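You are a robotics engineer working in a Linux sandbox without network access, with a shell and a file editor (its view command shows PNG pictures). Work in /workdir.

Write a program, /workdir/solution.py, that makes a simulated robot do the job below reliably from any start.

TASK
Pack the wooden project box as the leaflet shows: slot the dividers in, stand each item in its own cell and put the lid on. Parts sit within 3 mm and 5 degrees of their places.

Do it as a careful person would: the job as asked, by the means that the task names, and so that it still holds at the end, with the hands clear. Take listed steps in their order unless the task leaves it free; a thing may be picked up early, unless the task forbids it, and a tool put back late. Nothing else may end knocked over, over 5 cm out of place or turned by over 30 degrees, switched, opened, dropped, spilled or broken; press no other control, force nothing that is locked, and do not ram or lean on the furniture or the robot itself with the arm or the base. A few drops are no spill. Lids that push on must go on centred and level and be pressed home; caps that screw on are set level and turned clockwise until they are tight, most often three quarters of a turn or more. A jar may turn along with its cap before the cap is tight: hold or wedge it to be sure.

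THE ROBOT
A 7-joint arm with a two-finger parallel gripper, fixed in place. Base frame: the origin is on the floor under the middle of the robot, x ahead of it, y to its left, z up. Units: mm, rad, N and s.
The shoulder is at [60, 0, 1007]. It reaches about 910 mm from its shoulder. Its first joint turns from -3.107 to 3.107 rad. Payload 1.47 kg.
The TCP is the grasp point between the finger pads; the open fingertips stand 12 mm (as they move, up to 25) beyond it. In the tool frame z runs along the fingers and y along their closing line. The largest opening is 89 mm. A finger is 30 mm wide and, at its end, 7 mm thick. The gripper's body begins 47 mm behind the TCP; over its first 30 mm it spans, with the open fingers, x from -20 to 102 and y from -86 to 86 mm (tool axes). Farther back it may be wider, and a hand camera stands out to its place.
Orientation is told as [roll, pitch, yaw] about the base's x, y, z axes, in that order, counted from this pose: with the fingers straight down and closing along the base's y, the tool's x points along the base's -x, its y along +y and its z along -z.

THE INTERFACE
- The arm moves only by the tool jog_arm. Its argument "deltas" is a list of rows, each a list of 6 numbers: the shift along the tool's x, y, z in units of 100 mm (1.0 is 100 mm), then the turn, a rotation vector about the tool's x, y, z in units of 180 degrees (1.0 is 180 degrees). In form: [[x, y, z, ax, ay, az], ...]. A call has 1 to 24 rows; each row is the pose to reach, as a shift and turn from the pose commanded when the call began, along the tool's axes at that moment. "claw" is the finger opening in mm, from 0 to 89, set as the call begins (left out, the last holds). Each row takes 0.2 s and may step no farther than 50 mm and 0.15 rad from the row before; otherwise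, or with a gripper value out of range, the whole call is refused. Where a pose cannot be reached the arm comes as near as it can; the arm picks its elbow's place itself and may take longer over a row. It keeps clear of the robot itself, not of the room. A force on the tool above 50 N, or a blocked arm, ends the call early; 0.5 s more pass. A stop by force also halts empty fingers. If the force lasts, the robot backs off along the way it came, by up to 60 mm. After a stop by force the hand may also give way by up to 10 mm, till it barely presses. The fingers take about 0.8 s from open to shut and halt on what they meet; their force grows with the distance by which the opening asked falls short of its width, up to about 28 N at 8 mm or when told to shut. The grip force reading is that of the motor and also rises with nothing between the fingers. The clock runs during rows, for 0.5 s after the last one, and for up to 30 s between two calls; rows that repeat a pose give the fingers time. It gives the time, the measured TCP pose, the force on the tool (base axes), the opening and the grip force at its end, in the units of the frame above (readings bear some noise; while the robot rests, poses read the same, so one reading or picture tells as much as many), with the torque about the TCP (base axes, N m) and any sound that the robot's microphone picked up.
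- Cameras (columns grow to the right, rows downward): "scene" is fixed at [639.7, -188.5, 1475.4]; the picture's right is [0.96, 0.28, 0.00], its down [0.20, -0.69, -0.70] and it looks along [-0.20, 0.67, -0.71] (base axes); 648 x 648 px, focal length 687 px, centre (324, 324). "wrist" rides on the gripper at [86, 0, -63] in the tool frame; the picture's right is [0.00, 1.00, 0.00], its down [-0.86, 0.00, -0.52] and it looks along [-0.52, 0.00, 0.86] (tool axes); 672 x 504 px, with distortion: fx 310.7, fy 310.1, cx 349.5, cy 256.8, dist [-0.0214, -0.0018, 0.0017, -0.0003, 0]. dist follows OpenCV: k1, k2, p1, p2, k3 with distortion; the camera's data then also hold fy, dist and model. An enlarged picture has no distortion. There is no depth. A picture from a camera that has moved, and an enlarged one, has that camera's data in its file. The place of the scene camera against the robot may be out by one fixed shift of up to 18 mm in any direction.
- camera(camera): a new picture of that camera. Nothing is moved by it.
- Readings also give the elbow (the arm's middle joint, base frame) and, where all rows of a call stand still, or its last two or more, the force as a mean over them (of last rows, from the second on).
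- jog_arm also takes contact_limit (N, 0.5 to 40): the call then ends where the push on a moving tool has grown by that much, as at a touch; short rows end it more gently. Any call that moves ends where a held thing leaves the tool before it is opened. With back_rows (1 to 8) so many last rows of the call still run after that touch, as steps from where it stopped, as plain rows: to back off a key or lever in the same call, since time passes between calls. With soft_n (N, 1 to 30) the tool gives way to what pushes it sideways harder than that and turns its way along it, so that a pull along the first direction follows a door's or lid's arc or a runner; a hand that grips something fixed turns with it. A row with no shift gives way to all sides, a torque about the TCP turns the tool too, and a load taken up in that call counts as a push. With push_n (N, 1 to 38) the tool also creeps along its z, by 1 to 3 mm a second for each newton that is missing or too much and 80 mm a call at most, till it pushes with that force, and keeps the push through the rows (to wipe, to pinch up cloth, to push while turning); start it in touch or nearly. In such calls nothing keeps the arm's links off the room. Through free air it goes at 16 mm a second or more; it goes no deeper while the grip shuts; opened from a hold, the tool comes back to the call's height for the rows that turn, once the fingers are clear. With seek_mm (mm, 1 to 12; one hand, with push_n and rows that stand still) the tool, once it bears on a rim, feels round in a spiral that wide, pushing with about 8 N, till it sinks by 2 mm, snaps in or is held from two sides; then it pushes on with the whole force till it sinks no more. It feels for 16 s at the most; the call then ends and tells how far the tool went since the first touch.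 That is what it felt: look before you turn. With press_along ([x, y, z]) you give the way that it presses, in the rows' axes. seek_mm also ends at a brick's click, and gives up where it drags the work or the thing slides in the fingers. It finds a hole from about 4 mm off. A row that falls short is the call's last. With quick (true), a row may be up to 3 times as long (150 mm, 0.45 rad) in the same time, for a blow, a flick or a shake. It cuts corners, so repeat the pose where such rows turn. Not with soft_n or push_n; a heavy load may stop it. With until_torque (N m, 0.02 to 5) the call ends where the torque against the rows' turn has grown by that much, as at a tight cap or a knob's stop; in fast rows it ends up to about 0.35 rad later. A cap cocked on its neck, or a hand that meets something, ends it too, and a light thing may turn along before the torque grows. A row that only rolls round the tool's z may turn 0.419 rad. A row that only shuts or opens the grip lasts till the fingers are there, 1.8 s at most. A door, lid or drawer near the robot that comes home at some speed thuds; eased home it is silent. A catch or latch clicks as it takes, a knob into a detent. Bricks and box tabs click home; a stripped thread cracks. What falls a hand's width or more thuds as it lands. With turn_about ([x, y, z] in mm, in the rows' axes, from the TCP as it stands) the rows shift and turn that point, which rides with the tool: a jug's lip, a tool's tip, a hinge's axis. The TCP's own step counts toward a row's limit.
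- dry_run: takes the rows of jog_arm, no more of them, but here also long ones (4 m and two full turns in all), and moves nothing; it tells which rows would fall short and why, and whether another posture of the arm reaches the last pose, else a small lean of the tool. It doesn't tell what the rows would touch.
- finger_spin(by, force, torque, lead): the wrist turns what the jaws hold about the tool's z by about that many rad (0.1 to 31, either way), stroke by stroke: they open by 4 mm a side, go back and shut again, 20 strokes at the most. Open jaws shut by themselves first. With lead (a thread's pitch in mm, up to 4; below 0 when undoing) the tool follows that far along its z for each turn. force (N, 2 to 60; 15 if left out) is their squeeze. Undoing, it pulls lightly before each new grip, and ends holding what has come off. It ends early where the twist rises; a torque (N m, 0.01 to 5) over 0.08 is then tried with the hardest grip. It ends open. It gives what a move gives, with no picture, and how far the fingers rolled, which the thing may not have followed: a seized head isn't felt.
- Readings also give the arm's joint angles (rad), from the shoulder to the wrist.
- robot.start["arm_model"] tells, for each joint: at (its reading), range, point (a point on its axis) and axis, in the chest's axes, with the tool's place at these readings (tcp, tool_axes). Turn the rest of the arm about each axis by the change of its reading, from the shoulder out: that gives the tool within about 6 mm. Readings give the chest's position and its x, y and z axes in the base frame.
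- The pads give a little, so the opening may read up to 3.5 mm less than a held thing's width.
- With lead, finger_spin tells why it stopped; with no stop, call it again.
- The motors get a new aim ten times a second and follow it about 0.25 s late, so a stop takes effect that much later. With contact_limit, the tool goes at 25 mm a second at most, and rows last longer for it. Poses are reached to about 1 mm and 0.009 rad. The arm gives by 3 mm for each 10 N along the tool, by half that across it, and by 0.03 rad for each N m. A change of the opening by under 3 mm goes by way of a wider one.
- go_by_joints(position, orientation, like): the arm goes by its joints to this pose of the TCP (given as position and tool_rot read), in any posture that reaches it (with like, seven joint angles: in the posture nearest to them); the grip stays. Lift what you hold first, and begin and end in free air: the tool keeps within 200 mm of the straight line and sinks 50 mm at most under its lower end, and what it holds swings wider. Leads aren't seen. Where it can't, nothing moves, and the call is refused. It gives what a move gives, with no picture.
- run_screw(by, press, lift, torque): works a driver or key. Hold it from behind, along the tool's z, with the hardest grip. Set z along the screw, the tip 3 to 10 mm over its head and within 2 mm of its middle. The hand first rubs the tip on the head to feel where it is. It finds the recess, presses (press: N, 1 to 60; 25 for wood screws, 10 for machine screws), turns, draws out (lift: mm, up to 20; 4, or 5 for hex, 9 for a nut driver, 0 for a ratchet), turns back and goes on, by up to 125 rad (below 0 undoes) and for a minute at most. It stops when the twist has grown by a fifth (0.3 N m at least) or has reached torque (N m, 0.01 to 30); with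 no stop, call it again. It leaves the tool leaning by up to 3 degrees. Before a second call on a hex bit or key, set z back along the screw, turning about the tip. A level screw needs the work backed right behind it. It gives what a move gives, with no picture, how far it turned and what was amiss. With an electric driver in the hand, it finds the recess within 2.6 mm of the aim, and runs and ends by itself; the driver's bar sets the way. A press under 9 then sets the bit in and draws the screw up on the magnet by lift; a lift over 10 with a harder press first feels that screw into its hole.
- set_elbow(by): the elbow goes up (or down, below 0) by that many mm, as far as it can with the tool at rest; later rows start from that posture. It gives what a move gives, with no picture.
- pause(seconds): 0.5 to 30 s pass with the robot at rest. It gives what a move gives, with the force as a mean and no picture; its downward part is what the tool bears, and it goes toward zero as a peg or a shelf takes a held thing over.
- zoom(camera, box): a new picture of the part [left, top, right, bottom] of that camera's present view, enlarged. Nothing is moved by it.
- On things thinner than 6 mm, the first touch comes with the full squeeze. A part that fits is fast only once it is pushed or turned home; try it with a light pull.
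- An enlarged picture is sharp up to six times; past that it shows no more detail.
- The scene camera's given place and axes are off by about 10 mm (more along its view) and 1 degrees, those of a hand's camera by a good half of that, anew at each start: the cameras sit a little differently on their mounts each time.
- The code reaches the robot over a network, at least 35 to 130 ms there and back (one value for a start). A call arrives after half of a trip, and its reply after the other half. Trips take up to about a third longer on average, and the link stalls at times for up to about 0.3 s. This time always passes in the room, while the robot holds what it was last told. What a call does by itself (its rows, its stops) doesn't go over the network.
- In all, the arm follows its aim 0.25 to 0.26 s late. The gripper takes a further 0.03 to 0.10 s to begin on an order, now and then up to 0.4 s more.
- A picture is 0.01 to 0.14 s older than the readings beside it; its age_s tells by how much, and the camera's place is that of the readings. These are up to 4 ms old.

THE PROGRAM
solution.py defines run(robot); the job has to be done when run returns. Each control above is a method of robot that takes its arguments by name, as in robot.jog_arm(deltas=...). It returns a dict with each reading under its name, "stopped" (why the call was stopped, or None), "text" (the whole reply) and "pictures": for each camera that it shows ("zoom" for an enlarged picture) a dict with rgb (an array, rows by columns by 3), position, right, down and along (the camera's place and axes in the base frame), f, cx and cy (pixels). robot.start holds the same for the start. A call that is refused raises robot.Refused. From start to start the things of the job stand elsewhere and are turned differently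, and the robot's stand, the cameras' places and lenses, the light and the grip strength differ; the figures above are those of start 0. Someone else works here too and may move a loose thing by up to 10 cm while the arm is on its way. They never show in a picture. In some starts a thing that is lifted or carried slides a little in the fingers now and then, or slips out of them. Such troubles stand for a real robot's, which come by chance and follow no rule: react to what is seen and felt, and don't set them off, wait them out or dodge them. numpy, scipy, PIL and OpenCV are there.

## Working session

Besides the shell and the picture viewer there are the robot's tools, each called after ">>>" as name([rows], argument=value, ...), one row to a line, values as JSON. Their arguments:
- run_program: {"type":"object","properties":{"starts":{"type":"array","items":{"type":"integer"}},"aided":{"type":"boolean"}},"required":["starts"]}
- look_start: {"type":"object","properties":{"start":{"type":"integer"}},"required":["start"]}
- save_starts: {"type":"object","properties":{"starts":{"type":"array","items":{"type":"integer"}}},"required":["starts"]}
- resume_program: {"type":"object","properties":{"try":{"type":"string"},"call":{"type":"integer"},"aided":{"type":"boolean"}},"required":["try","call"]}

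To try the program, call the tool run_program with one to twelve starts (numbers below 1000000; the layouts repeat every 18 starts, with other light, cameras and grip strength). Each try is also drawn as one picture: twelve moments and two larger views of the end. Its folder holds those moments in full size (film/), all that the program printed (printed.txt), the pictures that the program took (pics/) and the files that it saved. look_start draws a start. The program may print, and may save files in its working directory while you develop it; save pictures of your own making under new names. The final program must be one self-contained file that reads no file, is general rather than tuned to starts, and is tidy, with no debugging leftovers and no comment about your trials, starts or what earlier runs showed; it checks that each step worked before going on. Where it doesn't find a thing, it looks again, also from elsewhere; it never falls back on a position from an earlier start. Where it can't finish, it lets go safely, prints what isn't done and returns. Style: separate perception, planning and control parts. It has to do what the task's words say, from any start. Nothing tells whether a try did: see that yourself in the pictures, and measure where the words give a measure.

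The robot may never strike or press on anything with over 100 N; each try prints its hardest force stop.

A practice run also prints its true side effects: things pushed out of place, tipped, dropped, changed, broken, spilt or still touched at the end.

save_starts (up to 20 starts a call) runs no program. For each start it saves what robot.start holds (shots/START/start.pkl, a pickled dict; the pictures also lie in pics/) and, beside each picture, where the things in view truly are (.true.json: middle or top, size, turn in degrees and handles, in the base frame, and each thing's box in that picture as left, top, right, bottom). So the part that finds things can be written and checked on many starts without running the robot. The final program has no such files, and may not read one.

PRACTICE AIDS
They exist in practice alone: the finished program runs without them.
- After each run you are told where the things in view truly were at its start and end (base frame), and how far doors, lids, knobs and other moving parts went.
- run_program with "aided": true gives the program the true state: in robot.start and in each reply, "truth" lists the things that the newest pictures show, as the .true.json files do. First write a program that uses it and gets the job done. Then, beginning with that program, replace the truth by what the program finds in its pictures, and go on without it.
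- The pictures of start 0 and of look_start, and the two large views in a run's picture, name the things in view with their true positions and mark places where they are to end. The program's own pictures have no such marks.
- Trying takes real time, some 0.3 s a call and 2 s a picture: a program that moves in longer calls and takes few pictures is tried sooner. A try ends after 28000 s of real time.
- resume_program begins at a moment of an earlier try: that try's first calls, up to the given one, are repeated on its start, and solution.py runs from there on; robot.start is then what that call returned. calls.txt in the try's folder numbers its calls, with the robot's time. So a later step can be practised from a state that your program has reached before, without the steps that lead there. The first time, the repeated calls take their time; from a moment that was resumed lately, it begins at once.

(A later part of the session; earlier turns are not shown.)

```bash
cd /workdir; grep -v " jog " runs/007_start8/log.txt | cut -c1-150; wc -l src/*
```

```text
26 box [621.98 261.26 749.84] 134.95 0.84 [-2.54 -0.35 -1.74  0.65 -0.79  0.  ]
26 find red bottle 0.57 [439.9 185.1  -9. ] lean 0.0 yaw -135.0
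26 find orange bottle 0.68 [ 3.587e+02 -8.000e-01  2.000e-01] lean 0.0 yaw -135.0
26 find blue bottle 0.58 [152.8  49.2  -0.5] lean 0.0 yaw -135.0
26 find black bottle 0.65 [-29.7 143.5  -0.6] lean 0.0 yaw -135.0
26 find cream spool 0.64 [219.7  96.1  -0.3] lean 0.0 yaw -135.0
26 find green spool 0.66 [444.6  71.1  -9.1] lean 0.0 yaw -135.0
26 find purple spool 0.69 [199.9 -53.8  -0.3] lean 0.0 yaw -135.0
26 find teal spool 0.69 [291.9 191.4  -0. ] lean 0.0 yaw -135.0
26 find edge slicker 0.62 [ 56.7 201.3  -0.4] lean 0.0 yaw -135.0
26 find beeswax stick 0.78 [291.9 -79.7  -0. ] lean 0.0 yaw -135.0
26 find rivet tin 0.69 [3.716e+02 2.052e+02 1.000e-01] lean 0.0 yaw -135.0
26 find leather stamp 0.48 [438.7 -48.7  -8.9] lean 0.0 yaw -135.0
26 find lid 0.61 [-274.9  -50.4    0.4] lean 0.0 yaw -0.0
36 confirm long divider 1 0.63 [-259.8   65.7   -1.5] lean 0.0 yaw 179.9
36 move long divider 1 w 3.00 tilt 0.00 0.00 cost 0.85 to [-0. 25.  5.] lean 0.0 yaw -180.0
38 confirm long divider 1 0.71 [-259.8   65.7   -1.5] lean 0.0 yaw 179.9
45 grip long divider 1 2.90 3.00
49 hold long divider 1 0.73 0.41 [0.1  0.   0.36] [-0.   -0.13  0.  ]
59 work [0.32 0.12 1.66] -1.66
60 pressed [ 0.03 -0.3   1.66] [ 0.8 -0.8  1.7]
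64 confirm long divider 1 0.66 [-0.4 25.   4.8] lean 0.0 yaw 180.0
71 confirm long divider 2 0.60 [-259.9   96.7   -1.1] lean 0.0 yaw 180.0
71 move long divider 2 w 3.00 tilt 0.00 0.00 cost 0.85 to [ -0. -25.   5.] lean 0.0 yaw -180.0
73 confirm long divider 2 0.68 [-260.2   96.7   -1.2] lean 0.0 yaw 180.0
76 grip long divider 2 2.90 3.00
80 hold long divider 2 0.64 0.42 [-0.19 -0.   -0.11] [-0.   -0.29  0.  ]
88 work [ -0.2    0.77 -32.85] 32.85
90 work [0.43 0.84 1.35] -1.35
91 pressed [0.64 0.77 1.35] [-0.8 -0.6  3. ]
95 confirm long divider 2 0.62 [ -1.7 -25.    4.9] lean 0.0 yaw -180.0
102 confirm short divider 1 0.78 [-260.2  127.8   -1.1] lean 0.0 yaw -180.0
102 move short divider 1 w 3.00 tilt 0.00 0.00 cost 0.74 to [-52.   0.   5.] lean 0.0 yaw -90.0
104 confirm short divider 1 0.09 [-261.5  145.4   -1.1] lean 0.0 yaw 175.1
109 find short divider 1 0 None
109 TROUBLE short divider 1 it was not found
119 find short divider 1 0 None
119 TROUBLE short divider 1 it was not found
125 find short divider 1 0 None
125 TROUBLE short divider 1 it was not found
135 confirm short divider 2 0.76 [-260.3  158.8   -1. ] lean 0.0 yaw 180.0
135 move short divider 2 w 3.00 tilt 0.00 0.00 cost 0.08 to [0. 0. 5.] lean 0.0 yaw -90.0
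137 confirm short divider 2 0.07 [-261.9  176.3   -1. ] lean 0.0 yaw 174.3
142 find short divider 2 0 None
142 TROUBLE short divider 2 it was not found
148 find short divider 2 0 None
148 TROUBLE short divider 2 it was not found
154 find short divider 2 0 None
154 TROUBLE short divider 2 it was not found
164 confirm short divider 3 0.80 [-260.2  189.9   -1. ] lean 0.0 yaw -180.0
164 move short divider 3 w 3.00 tilt 0.00 0.00 cost 0.70 to [52.  0.  5.] lean 0.0 yaw -90.0
166 confirm short divider 3 0.03 [-260.  207.   -1.] lean 0.0 yaw 173.4
171 find short divider 3 0 None
171 TROUBLE short divider 3 it was not found
177 find short divider 3 0 None
177 TROUBLE short divider 3 it was not found
183 find short divider 3 0 None
183 TROUBLE short divider 3 it was not found
185 move red bottle w 23.20 tilt 0.00 0.00 cost 1.20 to [-78.  50.   5.] lean 0.0 yaw -130.0
189 confirm red bottle 0.70 [440.2 184.3  -8.9] lean 0.0 yaw -135.0
193 grip red bottle 22.70 23.20
197 hold red bottle 0.78 0.49 [ 0.17  0.2  -0.83] [-0.03 -0.86 -0.  ]
202 stand [ 0.2  -0.07  0.19]
205 confirm red bottle 0.67 [-78.7  50.7   5.1] lean 0.0 yaw -130.0
205 move orange bottle w 23.20 tilt 0.00 0.00 cost 0.21 to [-26.  50.   5.] lean 0.0 yaw -90.0
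207 confirm orange bottle 0.68 [ 3.592e+02 -1.700e+00  1.000e-01] lean 0.0 yaw -135.0
210 grip orange bottle 23.00 23.20
214 hold orange bottle 0.85 0.46 [ 0.71  0.24 -0.72] [-0.01 -0.86 -0.  ]
218 stand [ 0.18  0.21 -0.05]
221 confirm orange bottle 0.69 [-26.   50.1   5.1] lean 0.0 yaw -90.0
221 move blue bottle w 23.20 tilt 0.00 0.00 cost 0.22 to [26. 50.  5.] lean 0.0 yaw -90.0
223 confirm blue bottle 0.70 [152.8  48.3  -0.5] lean 0.0 yaw -135.0
226 grip blue bottle 22.80 23.20
229 hold blue bottle 0.86 0.46 [ 0.2   0.12 -1.2 ] [ 0.05 -0.96  0.  ]
235 stand [ 0.56 -0.15 -0.58]
238 confirm blue bottle 0.72 [25.5 50.2  5.1] lean 0.0 yaw -90.0
238 move black bottle w 23.20 tilt 0.00 0.00 cost 1.21 to [78. 50.  5.] lean 0.0 yaw -130.0
240 confirm black bottle 0.70 [-30.3 142.3  -0.5] lean 0.0 yaw -135.0
243 grip black bottle 23.00 23.20
246 hold black bottle 0.89 0.55 [ 0.23  0.11 -0.92] [ 0.05 -0.36  0.  ]
249 stand [ 0.75 -0.13 -0.26]
252 confirm black bottle 0.60 [78.7 49.2  5. ] lean 0.0 yaw -130.0
252 move cream spool w 34.00 tilt 0.00 0.00 cost 0.84 to [-78.   0.   5.] lean 0.0 yaw -170.0
254 confirm cream spool 0.64 [ 2.198e+02  9.560e+01 -2.000e-01] lean 0.0 yaw -135.0
258 grip cream spool 34.40 34.00
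262 hold cream spool 0.80 0.42 [-1.41  0.02  0.09] [-0.1  -3.59 -0.02]
267 stand [ 0.19 -0.15 -0.26]
270 confirm cream spool 0.62 [-78.1   0.3   5. ] lean 0.0 yaw -170.0
270 move green spool w 34.00 tilt 0.00 0.00 cost 0.49 to [-26.   0.   5.] lean 0.0 yaw -90.0
272 confirm green spool 0.73 [444.3  70.5  -9.1] lean 0.0 yaw -135.0
278 grip green spool 34.70 34.00
282 hold green spool 0.88 0.44 [-0.6   0.05 -0.3 ] [ 0.05 -3.06  0.01]
284 stand [ 0.02  0.41 -0.3 ]
287 confirm green spool 0.59 [-26.    0.1   5.1] lean 0.0 yaw -90.0
287 move purple spool w 34.00 tilt 0.00 0.00 cost 0.49 to [26.  0.  5.] lean 0.0 yaw -90.0
289 confirm purple spool 0.70 [ 1.999e+02 -5.410e+01 -1.000e-01] lean 0.0 yaw -135.0
292 grip purple spool 0.10 34.00
292 TROUBLE purple spool the fingers did not close on it
294 move purple spool w 34.00 tilt 0.00 0.00 cost 0.49 to [26.  0.  5.] lean 0.0 yaw -90.0
296 confirm purple spool 0.02 [ 2.182e+02 -5.320e+01 -1.000e-01] lean 0.0 yaw -135.0
301 find purple spool 0.73 [-24.6  -0.1  -0. ] lean 0.0 yaw -135.0
301 TROUBLE purple spool it had been moved
303 TROUBLE purple spool the hand cannot get at it
305 move teal spool w 34.00 tilt 0.00 0.00 cost 0.94 to [78.  0.  5.] lean 0.0 yaw -180.0
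309 confirm teal spool 0.76 [2.918e+02 1.909e+02 1.000e-01] lean 0.0 yaw -135.0
313 grip teal spool 34.30 34.00
317 hold teal spool 0.88 0.31 [ 0.05  0.05 -0.52] [ 0.08 -0.19  0.  ]
321 stand [-0.05  0.03  0.31]
324 confirm teal spool 0.71 [78.1 -0.1  5.1] lean 0.0 yaw -180.0
324 move edge slicker w 17.60 tilt 0.00 0.00 cost 0.92 to [-78. -50.   5.] lean 0.0 yaw -90.0
326 confirm edge slicker 0.72 [ 56.8 200.9  -0.3] lean 0.0 yaw -135.0
330 grip edge slicker 18.00 17.60
333 hold edge slicker 0.60 0.53 [-0.36 -0.01 -0.1 ] [ 0.14 -0.59  0.  ]
338 stand [ 1.61 -0.51 -0.04]
341 confirm edge slicker 0.60 [-79.8 -50.8   5. ] lean 0.0 yaw -90.0
341 move beeswax stick w 32.00 tilt 0.00 0.00 cost 0.03 to [-26. -50.   5.] lean 0.0 yaw -90.0
343 confirm beeswax stick 0.80 [ 2.921e+02 -7.990e+01 -2.000e-01] lean 0.0 yaw -135.0
349 grip beeswax stick 32.00 32.00
353 hold beeswax stick 0.83 0.62 [ 0.52 -0.01 -0.09] [ 0.03  0.03 -0.  ]
356 stand [ 1.01  1.46 -0.02]
359 confirm beeswax stick 0.74 [-25.6 -52.4   4.9] lean 0.0 yaw -90.0
359 move rivet tin w 36.00 tilt 0.00 0.00 cost 0.53 to [ 26. -50.   5.] lean 0.0 yaw -90.0
361 confirm rivet tin 0.78 [371.8 205.1   0. ] lean 0.0 yaw -135.0
365 grip rivet tin 35.90 36.00
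369 hold rivet tin 0.91 0.43 [-0.7   0.11  0.63] [-0.03 -0.66 -0.  ]
375 stand [-0.87 -0.27 -0.05]
378 confirm rivet tin 0.67 [ 26.4 -49.3   5. ] lean 0.0 yaw -90.0
378 move leather stamp w 17.60 tilt 0.00 0.00 cost 1.39 to [ 78. -50.   5.] lean 0.0 yaw -90.0
380 confirm leather stamp 0.67 [438.9 -48.9  -8.8] lean 0.0 yaw -135.0
385 grip leather stamp 17.50 17.60
389 hold leather stamp 0.82 0.42 [ 1.    0.27 -1.74] [-0.05  0.2   0.  ]
395 stand [0.6  0.17 0.16]
398 confirm leather stamp 0.43 [ 77.4 -49.7   5.1] lean 0.0 yaw -90.0
403 confirm lid 0.73 [-275.   -50.4   -0.5] lean 0.0 yaw 0.0
403 move lid w 23.00 tilt 30.00 30.00 cost 1.54 to [ 0.   0.  65.2] lean 0.0 yaw -180.0
405 confirm lid 0.66 [-274.9  -50.    -0.4] lean 0.0 yaw 0.0
413 grip lid 23.50 23.00
417 hold lid 0.74 0.55 [0.13 0.05 0.23] [-0.01 -0.13 -0.07]
425 work [ 1.92 -0.14 -2.99] 3.55
427 work [0.18 0.26 0.62] -0.45
428 pressed [0.09 0.26 0.57] [-2.  -0.9  3.9]
432 confirm lid 0.66 [-0.3  0.5 64.8] lean 0.0 yaw 179.8
432 cpu 113.76
  129 src/00_head.py
  313 src/10_shapes.py
  422 src/20_see.py
  297 src/30_plan.py
   99 src/40_arm.py
  300 src/50_job.py
 1560 total
```

View /workdir/runs/007_start8/film.png

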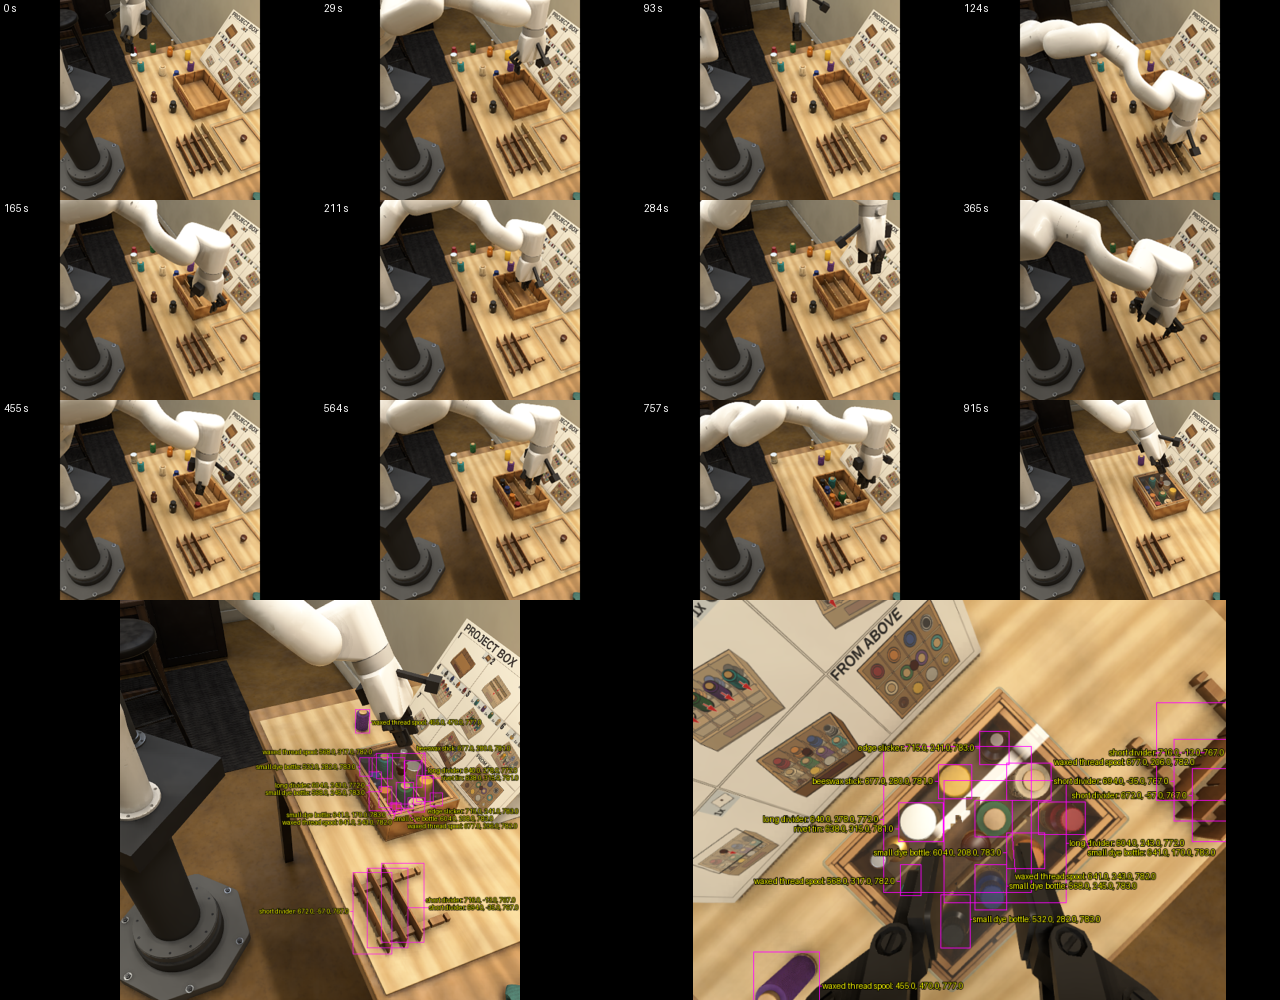

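```bash
cd /workdir && wc -l src/* && cat src/00_head.py src/10_shapes.py
```

```text
  129 src/00_head.py
  313 src/10_shapes.py
  422 src/20_see.py
  297 src/30_plan.py
   99 src/40_arm.py
  300 src/50_job.py
 1560 total
"""Packs the wooden project box: dividers, twelve items in their cells, lid.

The file has four parts: the shapes of the things, perception (fitting those shapes to
pictures), planning (reach, clearance, grasps) and control (the arm and the job's steps).
Units are mm, rad, N and s; poses are 4 x 4 matrices in the base frame.
"""
import dataclasses
import functools
import itertools

import cv2
import numpy as np
from scipy.optimize import least_squares
from scipy.spatial.transform import Rotation

EX, EY, EZ = np.eye(3)
QUARTER = np.pi / 2


class Trouble(Exception):
    """A step did not work as planned."""


# ----------------------------------------------------------------------------------------
# Geometry
# ----------------------------------------------------------------------------------------

def unit(v):
    return v / (np.linalg.norm(v, axis=-1, keepdims=True) + 1e-12)


def wrap(angle, period=2 * np.pi):
    return (angle + period / 2) % period - period / 2


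def bearing(v):
    return np.arctan2(v[1], v[0])


def level(angle):
    """The horizontal unit vector with this bearing."""
    return np.array([np.cos(angle), np.sin(angle), 0.0])


def turn(rotvec):
    return cv2.Rodrigues(np.asarray(rotvec, float))[0]


def turn_vector(matrix):
    return Rotation.from_matrix(matrix).as_rotvec()


def turn_between(a, b):
    """The least rotation that takes direction a to direction b."""
    axis = np.cross(a, b)
    return turn(unit(axis) * np.arctan2(np.linalg.norm(axis), a @ b))


def frame(position=(0, 0, 0), rotation=None):
    pose = np.eye(4)
    pose[:3, 3] = position
    if rotation is not None:
        pose[:3, :3] = rotation
    return pose


def inverse(pose):
    return frame(-pose[:3, 3] @ pose[:3, :3], pose[:3, :3].T)


def shifted(pose, shift):
    return frame(pose[:3, 3] + shift, pose[:3, :3])


def to_world(pose, points):
    return np.asarray(points, float) @ pose[:3, :3].T + pose[:3, 3]


def to_local(pose, points):
    return (np.asarray(points, float) - pose[:3, 3]) @ pose[:3, :3]


def lean(pose):
    """The angle between a thing's own up and the vertical."""
    return np.arccos(np.clip(pose[2, 2], -1, 1))


def gap(a, b):
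    """The distance and the angle between two poses."""
    return (np.linalg.norm(a[:3, 3] - b[:3, 3]),
            np.linalg.norm(turn_vector(a[:3, :3] @ b[:3, :3].T)))


def blend(a, b, share):
    twist = turn_vector(b[:3, :3] @ a[:3, :3].T)
    return frame(a[:3, 3] + share * (b - a)[:3, 3], turn(share * twist) @ a[:3, :3])


def straight(a, b, step, angle_step=0.03):
    """Evenly spaced poses from a, which is left out, to b."""
    distance, angle = gap(a, b)
    count = int(np.ceil(max(distance / step, angle / angle_step, 1)))
    return [blend(a, b, share) for share in np.linspace(0, 1, count + 1)[1:]]


def eased(distance, angle):
    """Shares of a move, one to a row, that start and end softly within the rows' limits."""
    count = int(np.ceil(max(distance / 26, angle / 0.08, np.sqrt(distance / 1.5), 1)))
    return (1 - np.cos(np.linspace(0, np.pi, count + 1)[1:])) / 2


def lattice(*axes):
    return np.stack(np.meshgrid(*axes, indexing="ij"), -1).reshape(-1, len(axes)).astype(float)


def block_distance(points, low, high):
    """Signed distance of points from an axis-parallel block."""
    d = np.maximum(np.asarray(low) - points, points - np.asarray(high))
    return np.linalg.norm(np.maximum(d, 0), axis=-1) + np.minimum(d.max(-1), 0)


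def block_hides(eye, points, low, high):
    """Which points an axis-parallel block hides from the eye."""
    ray = points - eye + 1e-9
    a, b = (np.asarray(low) - eye) / ray, (np.asarray(high) - eye) / ray
    enter, leave = np.minimum(a, b).max(-1), np.maximum(a, b).min(-1)
    return (enter < leave) & (enter < 1) & (leave > 0)



# ----------------------------------------------------------------------------------------
# Shapes. Each has its origin in the middle of its foot. It tells its distance from points,
# what it hides, and the edges and painted patches that it shows to an eye.
# ----------------------------------------------------------------------------------------

ANY = np.zeros(3)
SIDES = (EX, -EX, EY, -EY)


def line(start, end, bright=ANY, facing=ANY, step=4.0):
    """Points of a straight edge: place, tangent, brighter side, side it is seen from."""
    start, end = np.asarray(start, float), np.asarray(end, float)
    count = max(2, round(np.linalg.norm(end - start) / step))
    points = start + np.outer((np.arange(count) + 0.5) / count, end - start)
    return np.c_[points, np.tile(np.r_[unit(end - start), bright, facing], (count, 1))]


def rectangle(half, z, outward=0, step=4.0):
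    """The edges of a level rectangle; outward is 1 or -1 if the outer or inner side is brighter."""
    half = np.r_[half, 0]
    return [line((n - np.cross(EZ, n)) * half + z * EZ, (n + np.cross(EZ, n)) * half + z * EZ,
                 outward * n, step=step) for n in SIDES]


def ridge(start, end, outward, step=6.0):
    """A top edge. Where the side under it shows, the top is the brighter of the two."""
    return [line(start, end, -outward, outward, step), line(start, end, ANY, -outward, step)]


def block_skin(low, high, step):
    """Points spread over the faces of a block."""
    points = lattice(*(np.linspace(a, b, int(np.ceil(abs(b - a) / step)) + 1)
                       for a, b in zip(low, high)))
    return points[(np.isclose(points, low) | np.isclose(points, high)).any(1)]


class Blocks:
    """A shape made of axis-parallel blocks, each given by two opposite corners."""

    is_round = False

    def __init__(self, blocks, lines=(), paints=()):
        self.blocks = np.sort(np.array(blocks, float), axis=1)
        self.lines = np.vstack([np.zeros((0, 12)), *lines])
        self.paints = dict(paints)
        self.low, self.high = self.blocks[:, 0].min(0), self.blocks[:, 1].max(0)
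        self.middle = (self.low + self.high) / 2
        self.radius = np.linalg.norm(self.high - self.middle)

    def skin(self):
        return np.vstack([block_skin(low, high, max(3, 0.43 * min(high - low)))
                          for low, high in self.blocks])

    def distance(self, points):
        return np.min([block_distance(points, *block) for block in self.blocks], axis=0)

    def hides(self, eye, points, margin=-0.3):
        return np.any([block_hides(eye, points, low - margin, high + margin)
                       for low, high in self.blocks], axis=0)

    def edges(self, eye):
        points, facing = self.lines[:, :3], self.lines[:, 9:]
        faced = ~facing.any(1) | ((unit(eye - points) * facing).sum(1) > 0.1)
        return self.lines[faced & ~self.hides(eye, points), :9]

    def patches(self, eye):
        return {paint: points[~self.hides(eye, points)] for paint, points in self.paints.items()}


class Round:
    """A turned shape. Its profile lists radius, height and the paint from there upward."""

    is_round = True
    STEPS = 40

    def __init__(self, *profile):
        corners, paints = [(0, profile[0][1])], [None]
        for a, b in zip(profile, profile[1:] + ((0, profile[-1][1]),)):
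            count = int(np.ceil(np.hypot(b[0] - a[0], b[1] - a[1]) / 3))
            corners += list(np.linspace(a[:2], b[:2], count, endpoint=False))
            paints += [a[2]] * count
        self.r, self.z = np.array(corners + [(0, profile[-1][1])], float).T
        self.paints = np.array(paints)
        self.height, self.girth = self.z[-1], self.r.max()
        self.middle = EZ * (self.z[0] + self.height) / 2
        self.radius = np.hypot(self.girth, self.height - self.middle[2])
        angles = np.arange(self.STEPS) * 2 * np.pi / self.STEPS
        self.out = np.stack([np.cos(angles), np.sin(angles), 0 * angles], -1)
        self.rings = self.r[:, None, None] * self.out + self.z[:, None, None] * EZ
        self.faces = (self.rings[1:] + self.rings[:-1]) / 2
        self.slope = unit(np.c_[np.diff(self.r), np.diff(self.z)])
        self.normals = self.slope[:, 1, None, None] * self.out - self.slope[:, 0, None, None] * EZ
        self.skin = self.rings[self.r > 0.4 * self.girth, ::2].reshape(-1, 3)

    def radius_at(self, z):
        return np.interp(z, self.z, self.r)

    def distance(self, points):
        z = points[..., 2]
        beside = (np.hypot(points[..., 0], points[..., 1])
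                  - self.radius_at(np.clip(z, self.z[0] + 0.01, self.height - 0.01)))
        beyond = np.maximum(self.z[0] - z, z - self.height)
        return np.where((beside > 0) & (beyond > 0), np.hypot(beside, beyond),
                        np.maximum(beside, beyond))

    def hides(self, eye, points, margin=-0.3):
        along = np.arange(1.0, 2 * self.radius, 2.0)[:, None, None]
        toward = unit(eye - points)
        skip = np.maximum(((self.middle - points) * toward).sum(1) - self.radius, 0)
        return (self.distance(points + toward * (skip[:, None] + along)) < margin).any(0)

    def edges(self, eye):
        """The outline: ring arcs where the surface turns away, and the flanks between them."""
        faced = ((eye - self.faces) * self.normals).sum(-1) > 0
        ring, step = np.nonzero(faced[1:] != faced[:-1])
        a, b = self.slope[ring], self.slope[ring + 1]
        convex = a[:, 0] * b[:, 1] > a[:, 1] * b[:, 0]
        rows = [np.c_[self.rings[ring + 1, step], np.cross(EZ, self.out[step])][convex]]
        r, z = self.faces[:, 0, 0], self.faces[:, 0, 2]
        dr, dz = self.slope.T
        cosine = (r * dz + (eye[2] - z) * dr) / (dz * np.hypot(eye[0], eye[1]) + 1e-9)
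        for side in (1, -1):
            angle = bearing(eye) + side * np.arccos(np.clip(cosine, -1, 1))
            x, y = np.cos(angle), np.sin(angle)
            rows.append(np.c_[r * x, r * y, z, dr * x, dr * y, dz][abs(cosine) < 1])
        rows = np.vstack(rows)
        rows = rows[~self.hides(eye, rows[:, :3])]
        return np.c_[rows, np.zeros((len(rows), 3))]

    def patches(self, eye):
        faced = (unit(eye - self.faces) * self.normals).sum(-1) > 0.25
        faced[:, 1::2] = False
        faced &= (self.paints.astype(bool) & (self.faces[:, 0, 0] > 3))[:, None]
        points, paints = self.faces[faced], self.paints[np.nonzero(faced)[0]]
        seen = ~self.hides(eye, points)
        return {paint: points[seen & (paints == paint)] for paint in sorted(set(paints))}


BOARD_HALF, BOARD_THICKNESS = np.array([399.0, 280.0]), 9.0
BOX_INNER, BOX_OUTER = np.array([104.0, 75.1, 0]), np.array([112.3, 83.35, 0])
BOX_FLOOR, BOX_RIM = 5.0, 70.2
GROOVES_X, GROOVES_Y, GROOVE_HALF = (-52.0, 0.0, 52.0), (25.0, -25.0), 2.38
CELLS_X, CELLS_Y = (-78.0, -26.0, 26.0, 78.0), (50.0, 0.0, -50.0)
DIVIDER_HEIGHT, DIVIDER_HALF, NOTCH_HALF = 36.0, 1.5, 2.2
RACK_PITCH, RACK_RAIL = 31.0, 55.0
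LID_PLATE, LID_FRAME = np.array([112.5, 83.5]), np.array([102.5, 73.5])
LID_BAR, LID_LIP = 6.0, 5.0
LEAFLET_LEAN = np.radians(30)


def box_shape():
    blocks = [(-BOX_OUTER, BOX_OUTER + BOX_FLOOR * EZ)]
    lines = rectangle(BOX_OUTER[:2], BOX_RIM, step=8)
    for n in SIDES:
        t = np.cross(EZ, n)
        blocks.append((n * BOX_INNER - t * BOX_OUTER, (n + t) * BOX_OUTER + BOX_RIM * EZ))
        for z, bright in ((BOX_RIM, n), (BOX_FLOOR, -n)):
            lines.append(line((n - t) * BOX_INNER + z * EZ, (n + t) * BOX_INNER + z * EZ,
                              bright, -n, 6))
        for groove, side in itertools.product(GROOVES_Y if n[0] else GROOVES_X, (1, -1)):
            foot = n * BOX_INNER + t * (groove + side * GROOVE_HALF)
            lines.append(line(foot + 10 * EZ, foot + (BOX_RIM - 2) * EZ, side * t, -n, 6))
    return Blocks(blocks, lines)


def divider_shape(length, paint, notches_up=()):
    x, y, z = length / 2, DIVIDER_HALF, DIVIDER_HEIGHT
    lines, faces = [], []
    for side in (1, -1):
        lines += ridge((-x, side * y, z), (x, side * y, z), side * EY)
        lines.append(line((side * x, -y, z), (side * x, y, z)))
        for end in (x, -x):
            lines.append(line((end, side * y, 2), (end, side * y, z - 1), ANY, side * EY, 2))
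        for notch in notches_up:
            at = notch + side * NOTCH_HALF
            lines.append(line((at, -y, z), (at, y, z), side * EX, step=1))
        faces.append(lattice(np.linspace(8 - x, x - 8, 10), [side * y], [z - 12, z - 4]))
    return Blocks([((-x, -y, 0), (x, y, z))], lines, {paint: np.vstack(faces)})


def rack_shape(dividers):
    """The rack with its dividers, which stand side by side from the back to the front."""
    reach = RACK_PITCH * 2.5
    blocks = [((x - 6, -reach, 0), (x + 6, reach, 12)) for x in (RACK_RAIL, -RACK_RAIL)]
    lines, paints = [], {}
    for slot, shape in enumerate(dividers):
        shift = rack_slot(slot)
        blocks.append(shape.blocks[0] + shift)
        lines.append(shape.lines + np.r_[shift, np.zeros(9)])
        for paint, points in shape.paints.items():
            paints[paint] = np.vstack([paints.get(paint, np.zeros((0, 3))), points + shift])
    return Blocks(blocks, lines, paints)


def rack_slot(slot):
    return EY * RACK_PITCH * (2 - slot)


class Lid(Blocks):
    """A clear plate with a wooden frame under it and a knob on top."""

    def __init__(self):
        outer, inner = np.r_[LID_FRAME, 0], np.r_[LID_FRAME - LID_BAR, 0]
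        bars, lines, top = [], [], LID_LIP * EZ
        for n in SIDES:
            t = np.cross(EZ, n)
            bars.append((n * inner - t * outer, (n + t) * outer + top))
            lines += ridge((n - t) * outer + top, (n + t) * outer + top, n)
            lines += ridge((n - t) * inner + top, (n + t) * inner + top, -n)
        super().__init__(bars, lines)
        self.plate = np.r_[-LID_PLATE, LID_LIP], np.r_[LID_PLATE, LID_LIP + 4]
        self.knob = Round((7, 10, "rosewood"), (7, 22, "rosewood"), (11.5, 24, "rosewood"),
                          (11.5, 34.5, "rosewood"), (10, 36, "rosewood"))
        self.radius = np.linalg.norm(LID_PLATE)
        self.skin = np.vstack([self.skin[::4], block_skin(*self.plate, 20)])

    def distance(self, points):
        return np.minimum(block_distance(points, *self.plate), self.knob.distance(points))

    def edges(self, eye):
        return np.vstack([super().edges(eye), self.knob.edges(eye)])

    def patches(self, eye):
        return self.knob.patches(eye)


def bottle(paint):
    return Round((15.4, 0, None), (16.1, 1.5, paint), (16.1, 8, None), (16.1, 28, paint),
                 (16.1, 37, paint), (11.6, 42, paint), (11.6, 57.8, paint), (10.4, 59, paint))


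def spool(paint):
    return Round((17.7, 0, None), (17.7, 3, None), (17, 3.1, paint), (17, 50.3, paint),
                 (10.4, 51, None), (10.4, 55.7, "beech"))


def fingertip(opening):
    """How far the fingertips stand beyond the TCP."""
    return np.sqrt(55 ** 2 - ((opening - 17) / 2) ** 2) - 29.8


@functools.lru_cache(maxsize=None)
def hand_shape(opening, with_camera=False):
    """Fingers, linkage, body, camera and wrist in the tool frame."""
    y, tip = opening / 2, fingertip(opening)
    finger = [((-15, y, tip - 40), (15, y + 7, tip)),
              ((-8, y + 7, tip - 44), (8, y + 12.5, tip - 6)),
              ((-13, y + 2, tip - 52), (13, y + 24, tip - 42)),
              ((-13, y / 2, tip - 80), (13, 0.8 * y + 51, tip - 52))]
    blocks = [np.array(block) * (1, side, 1) for block in finger for side in (1, -1)]
    blocks += [((-25, -51, -110), (27, 51, -47)), ((-40, -50, -270), (40, 50, -110)),
               ((-56, -25, -112), (-25, 25, -75))]
    if with_camera:
        blocks += [((27, -7, -125), (75, 7, -75)), ((70, -15, -82), (102, 15, -50))]
    return Blocks(blocks)


BOX, LID = box_shape(), Lid()
BOARD = Blocks([(np.r_[-BOARD_HALF, 0], np.r_[BOARD_HALF, BOARD_THICKNESS])],
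               rectangle(BOARD_HALF, BOARD_THICKNESS, -1, 10))
TABLE = Blocks([((-2000, -2000, -40), (2000, 2000, 0))])
LEAFLET = Blocks([((-212, 0, 0), (212, 3, 300))],
                 [line((-212, 0, z), (212, 0, z), step=8) for z in (0, 300)]
                 + [line((x, 0, 0), (x, 0, 300), step=8) for x in (-212, 212)],
                 {"paper": lattice((-207, -72, 66, 207), [0], np.linspace(15, 255, 7))})
LONG, SHORT = divider_shape(214, "maple", GROOVES_X), divider_shape(156, "walnut")
RACK, EMPTY_RACK = rack_shape([LONG, LONG, SHORT, SHORT, SHORT]), rack_shape([])

# What the leaflet shows, in its order: name, shape and place in the box (x right, y back).
DIVIDERS = ([(f"long divider {i + 1}", LONG, frame((0, y, BOX_FLOOR)))
             for i, y in enumerate(GROOVES_Y)]
            + [(f"short divider {i + 1}", SHORT, frame((x, 0, BOX_FLOOR), turn(QUARTER * EZ)))
               for i, x in enumerate(GROOVES_X)])
ROWS = ([(f"{paint} bottle", bottle(paint)) for paint in ("red", "orange", "blue", "black")],
        [(f"{paint} spool", spool(paint)) for paint in ("cream", "green", "purple", "teal")],
        [("edge slicker", Round(*((r, z, "rosewood") for r, z in (
            (13.4, 0), (14.4, 1), (14.4, 9), (10.5, 13), (14.4, 17), (14.4, 22), (11.5, 25),
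            (14.4, 28), (14.4, 35), (8.8, 41), (8.8, 56), (6, 59))))),
         ("beeswax stick", Round((15, 0, "yellow"), (16, 1, "yellow"), (16, 53, "yellow"),
                                 (14.3, 55, "yellow"))),
         ("rivet tin", Round((17.9, 0, None), (18, 53, None), (17.2, 54, "steel"))),
         ("leather stamp", Round((14.7, 0, "brass"), (14.7, 7, "brass"), (7, 12, None),
                                 (7, 51, None), (8.8, 51, None), (8.8, 56, None),
                                 (6.5, 58, "steel")))])
ITEMS = [(name, shape, frame((x, y, BOX_FLOOR)))
         for row, y in zip(ROWS, CELLS_Y) for (name, shape), x in zip(row, CELLS_X)]
PARTS = {name: (shape, place) for name, shape, place in
         DIVIDERS + ITEMS + [("lid", LID, frame((0, 0, BOX_RIM - LID_LIP)))]}


@dataclasses.dataclass(eq=False)
class Thing:
    """A shape at a pose."""

    shape: object
    pose: np.ndarray

    @property
    def middle(self):
        return to_world(self.pose, self.shape.middle)

    @property
    def skin(self):
        return to_world(self.pose, self.shape.skin)

    def distance(self, points):
        return self.shape.distance(to_local(self.pose, points))

    def hides(self, eye, points, margin):
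        return self.shape.hides(to_local(self.pose, eye), to_local(self.pose, points), margin)
```

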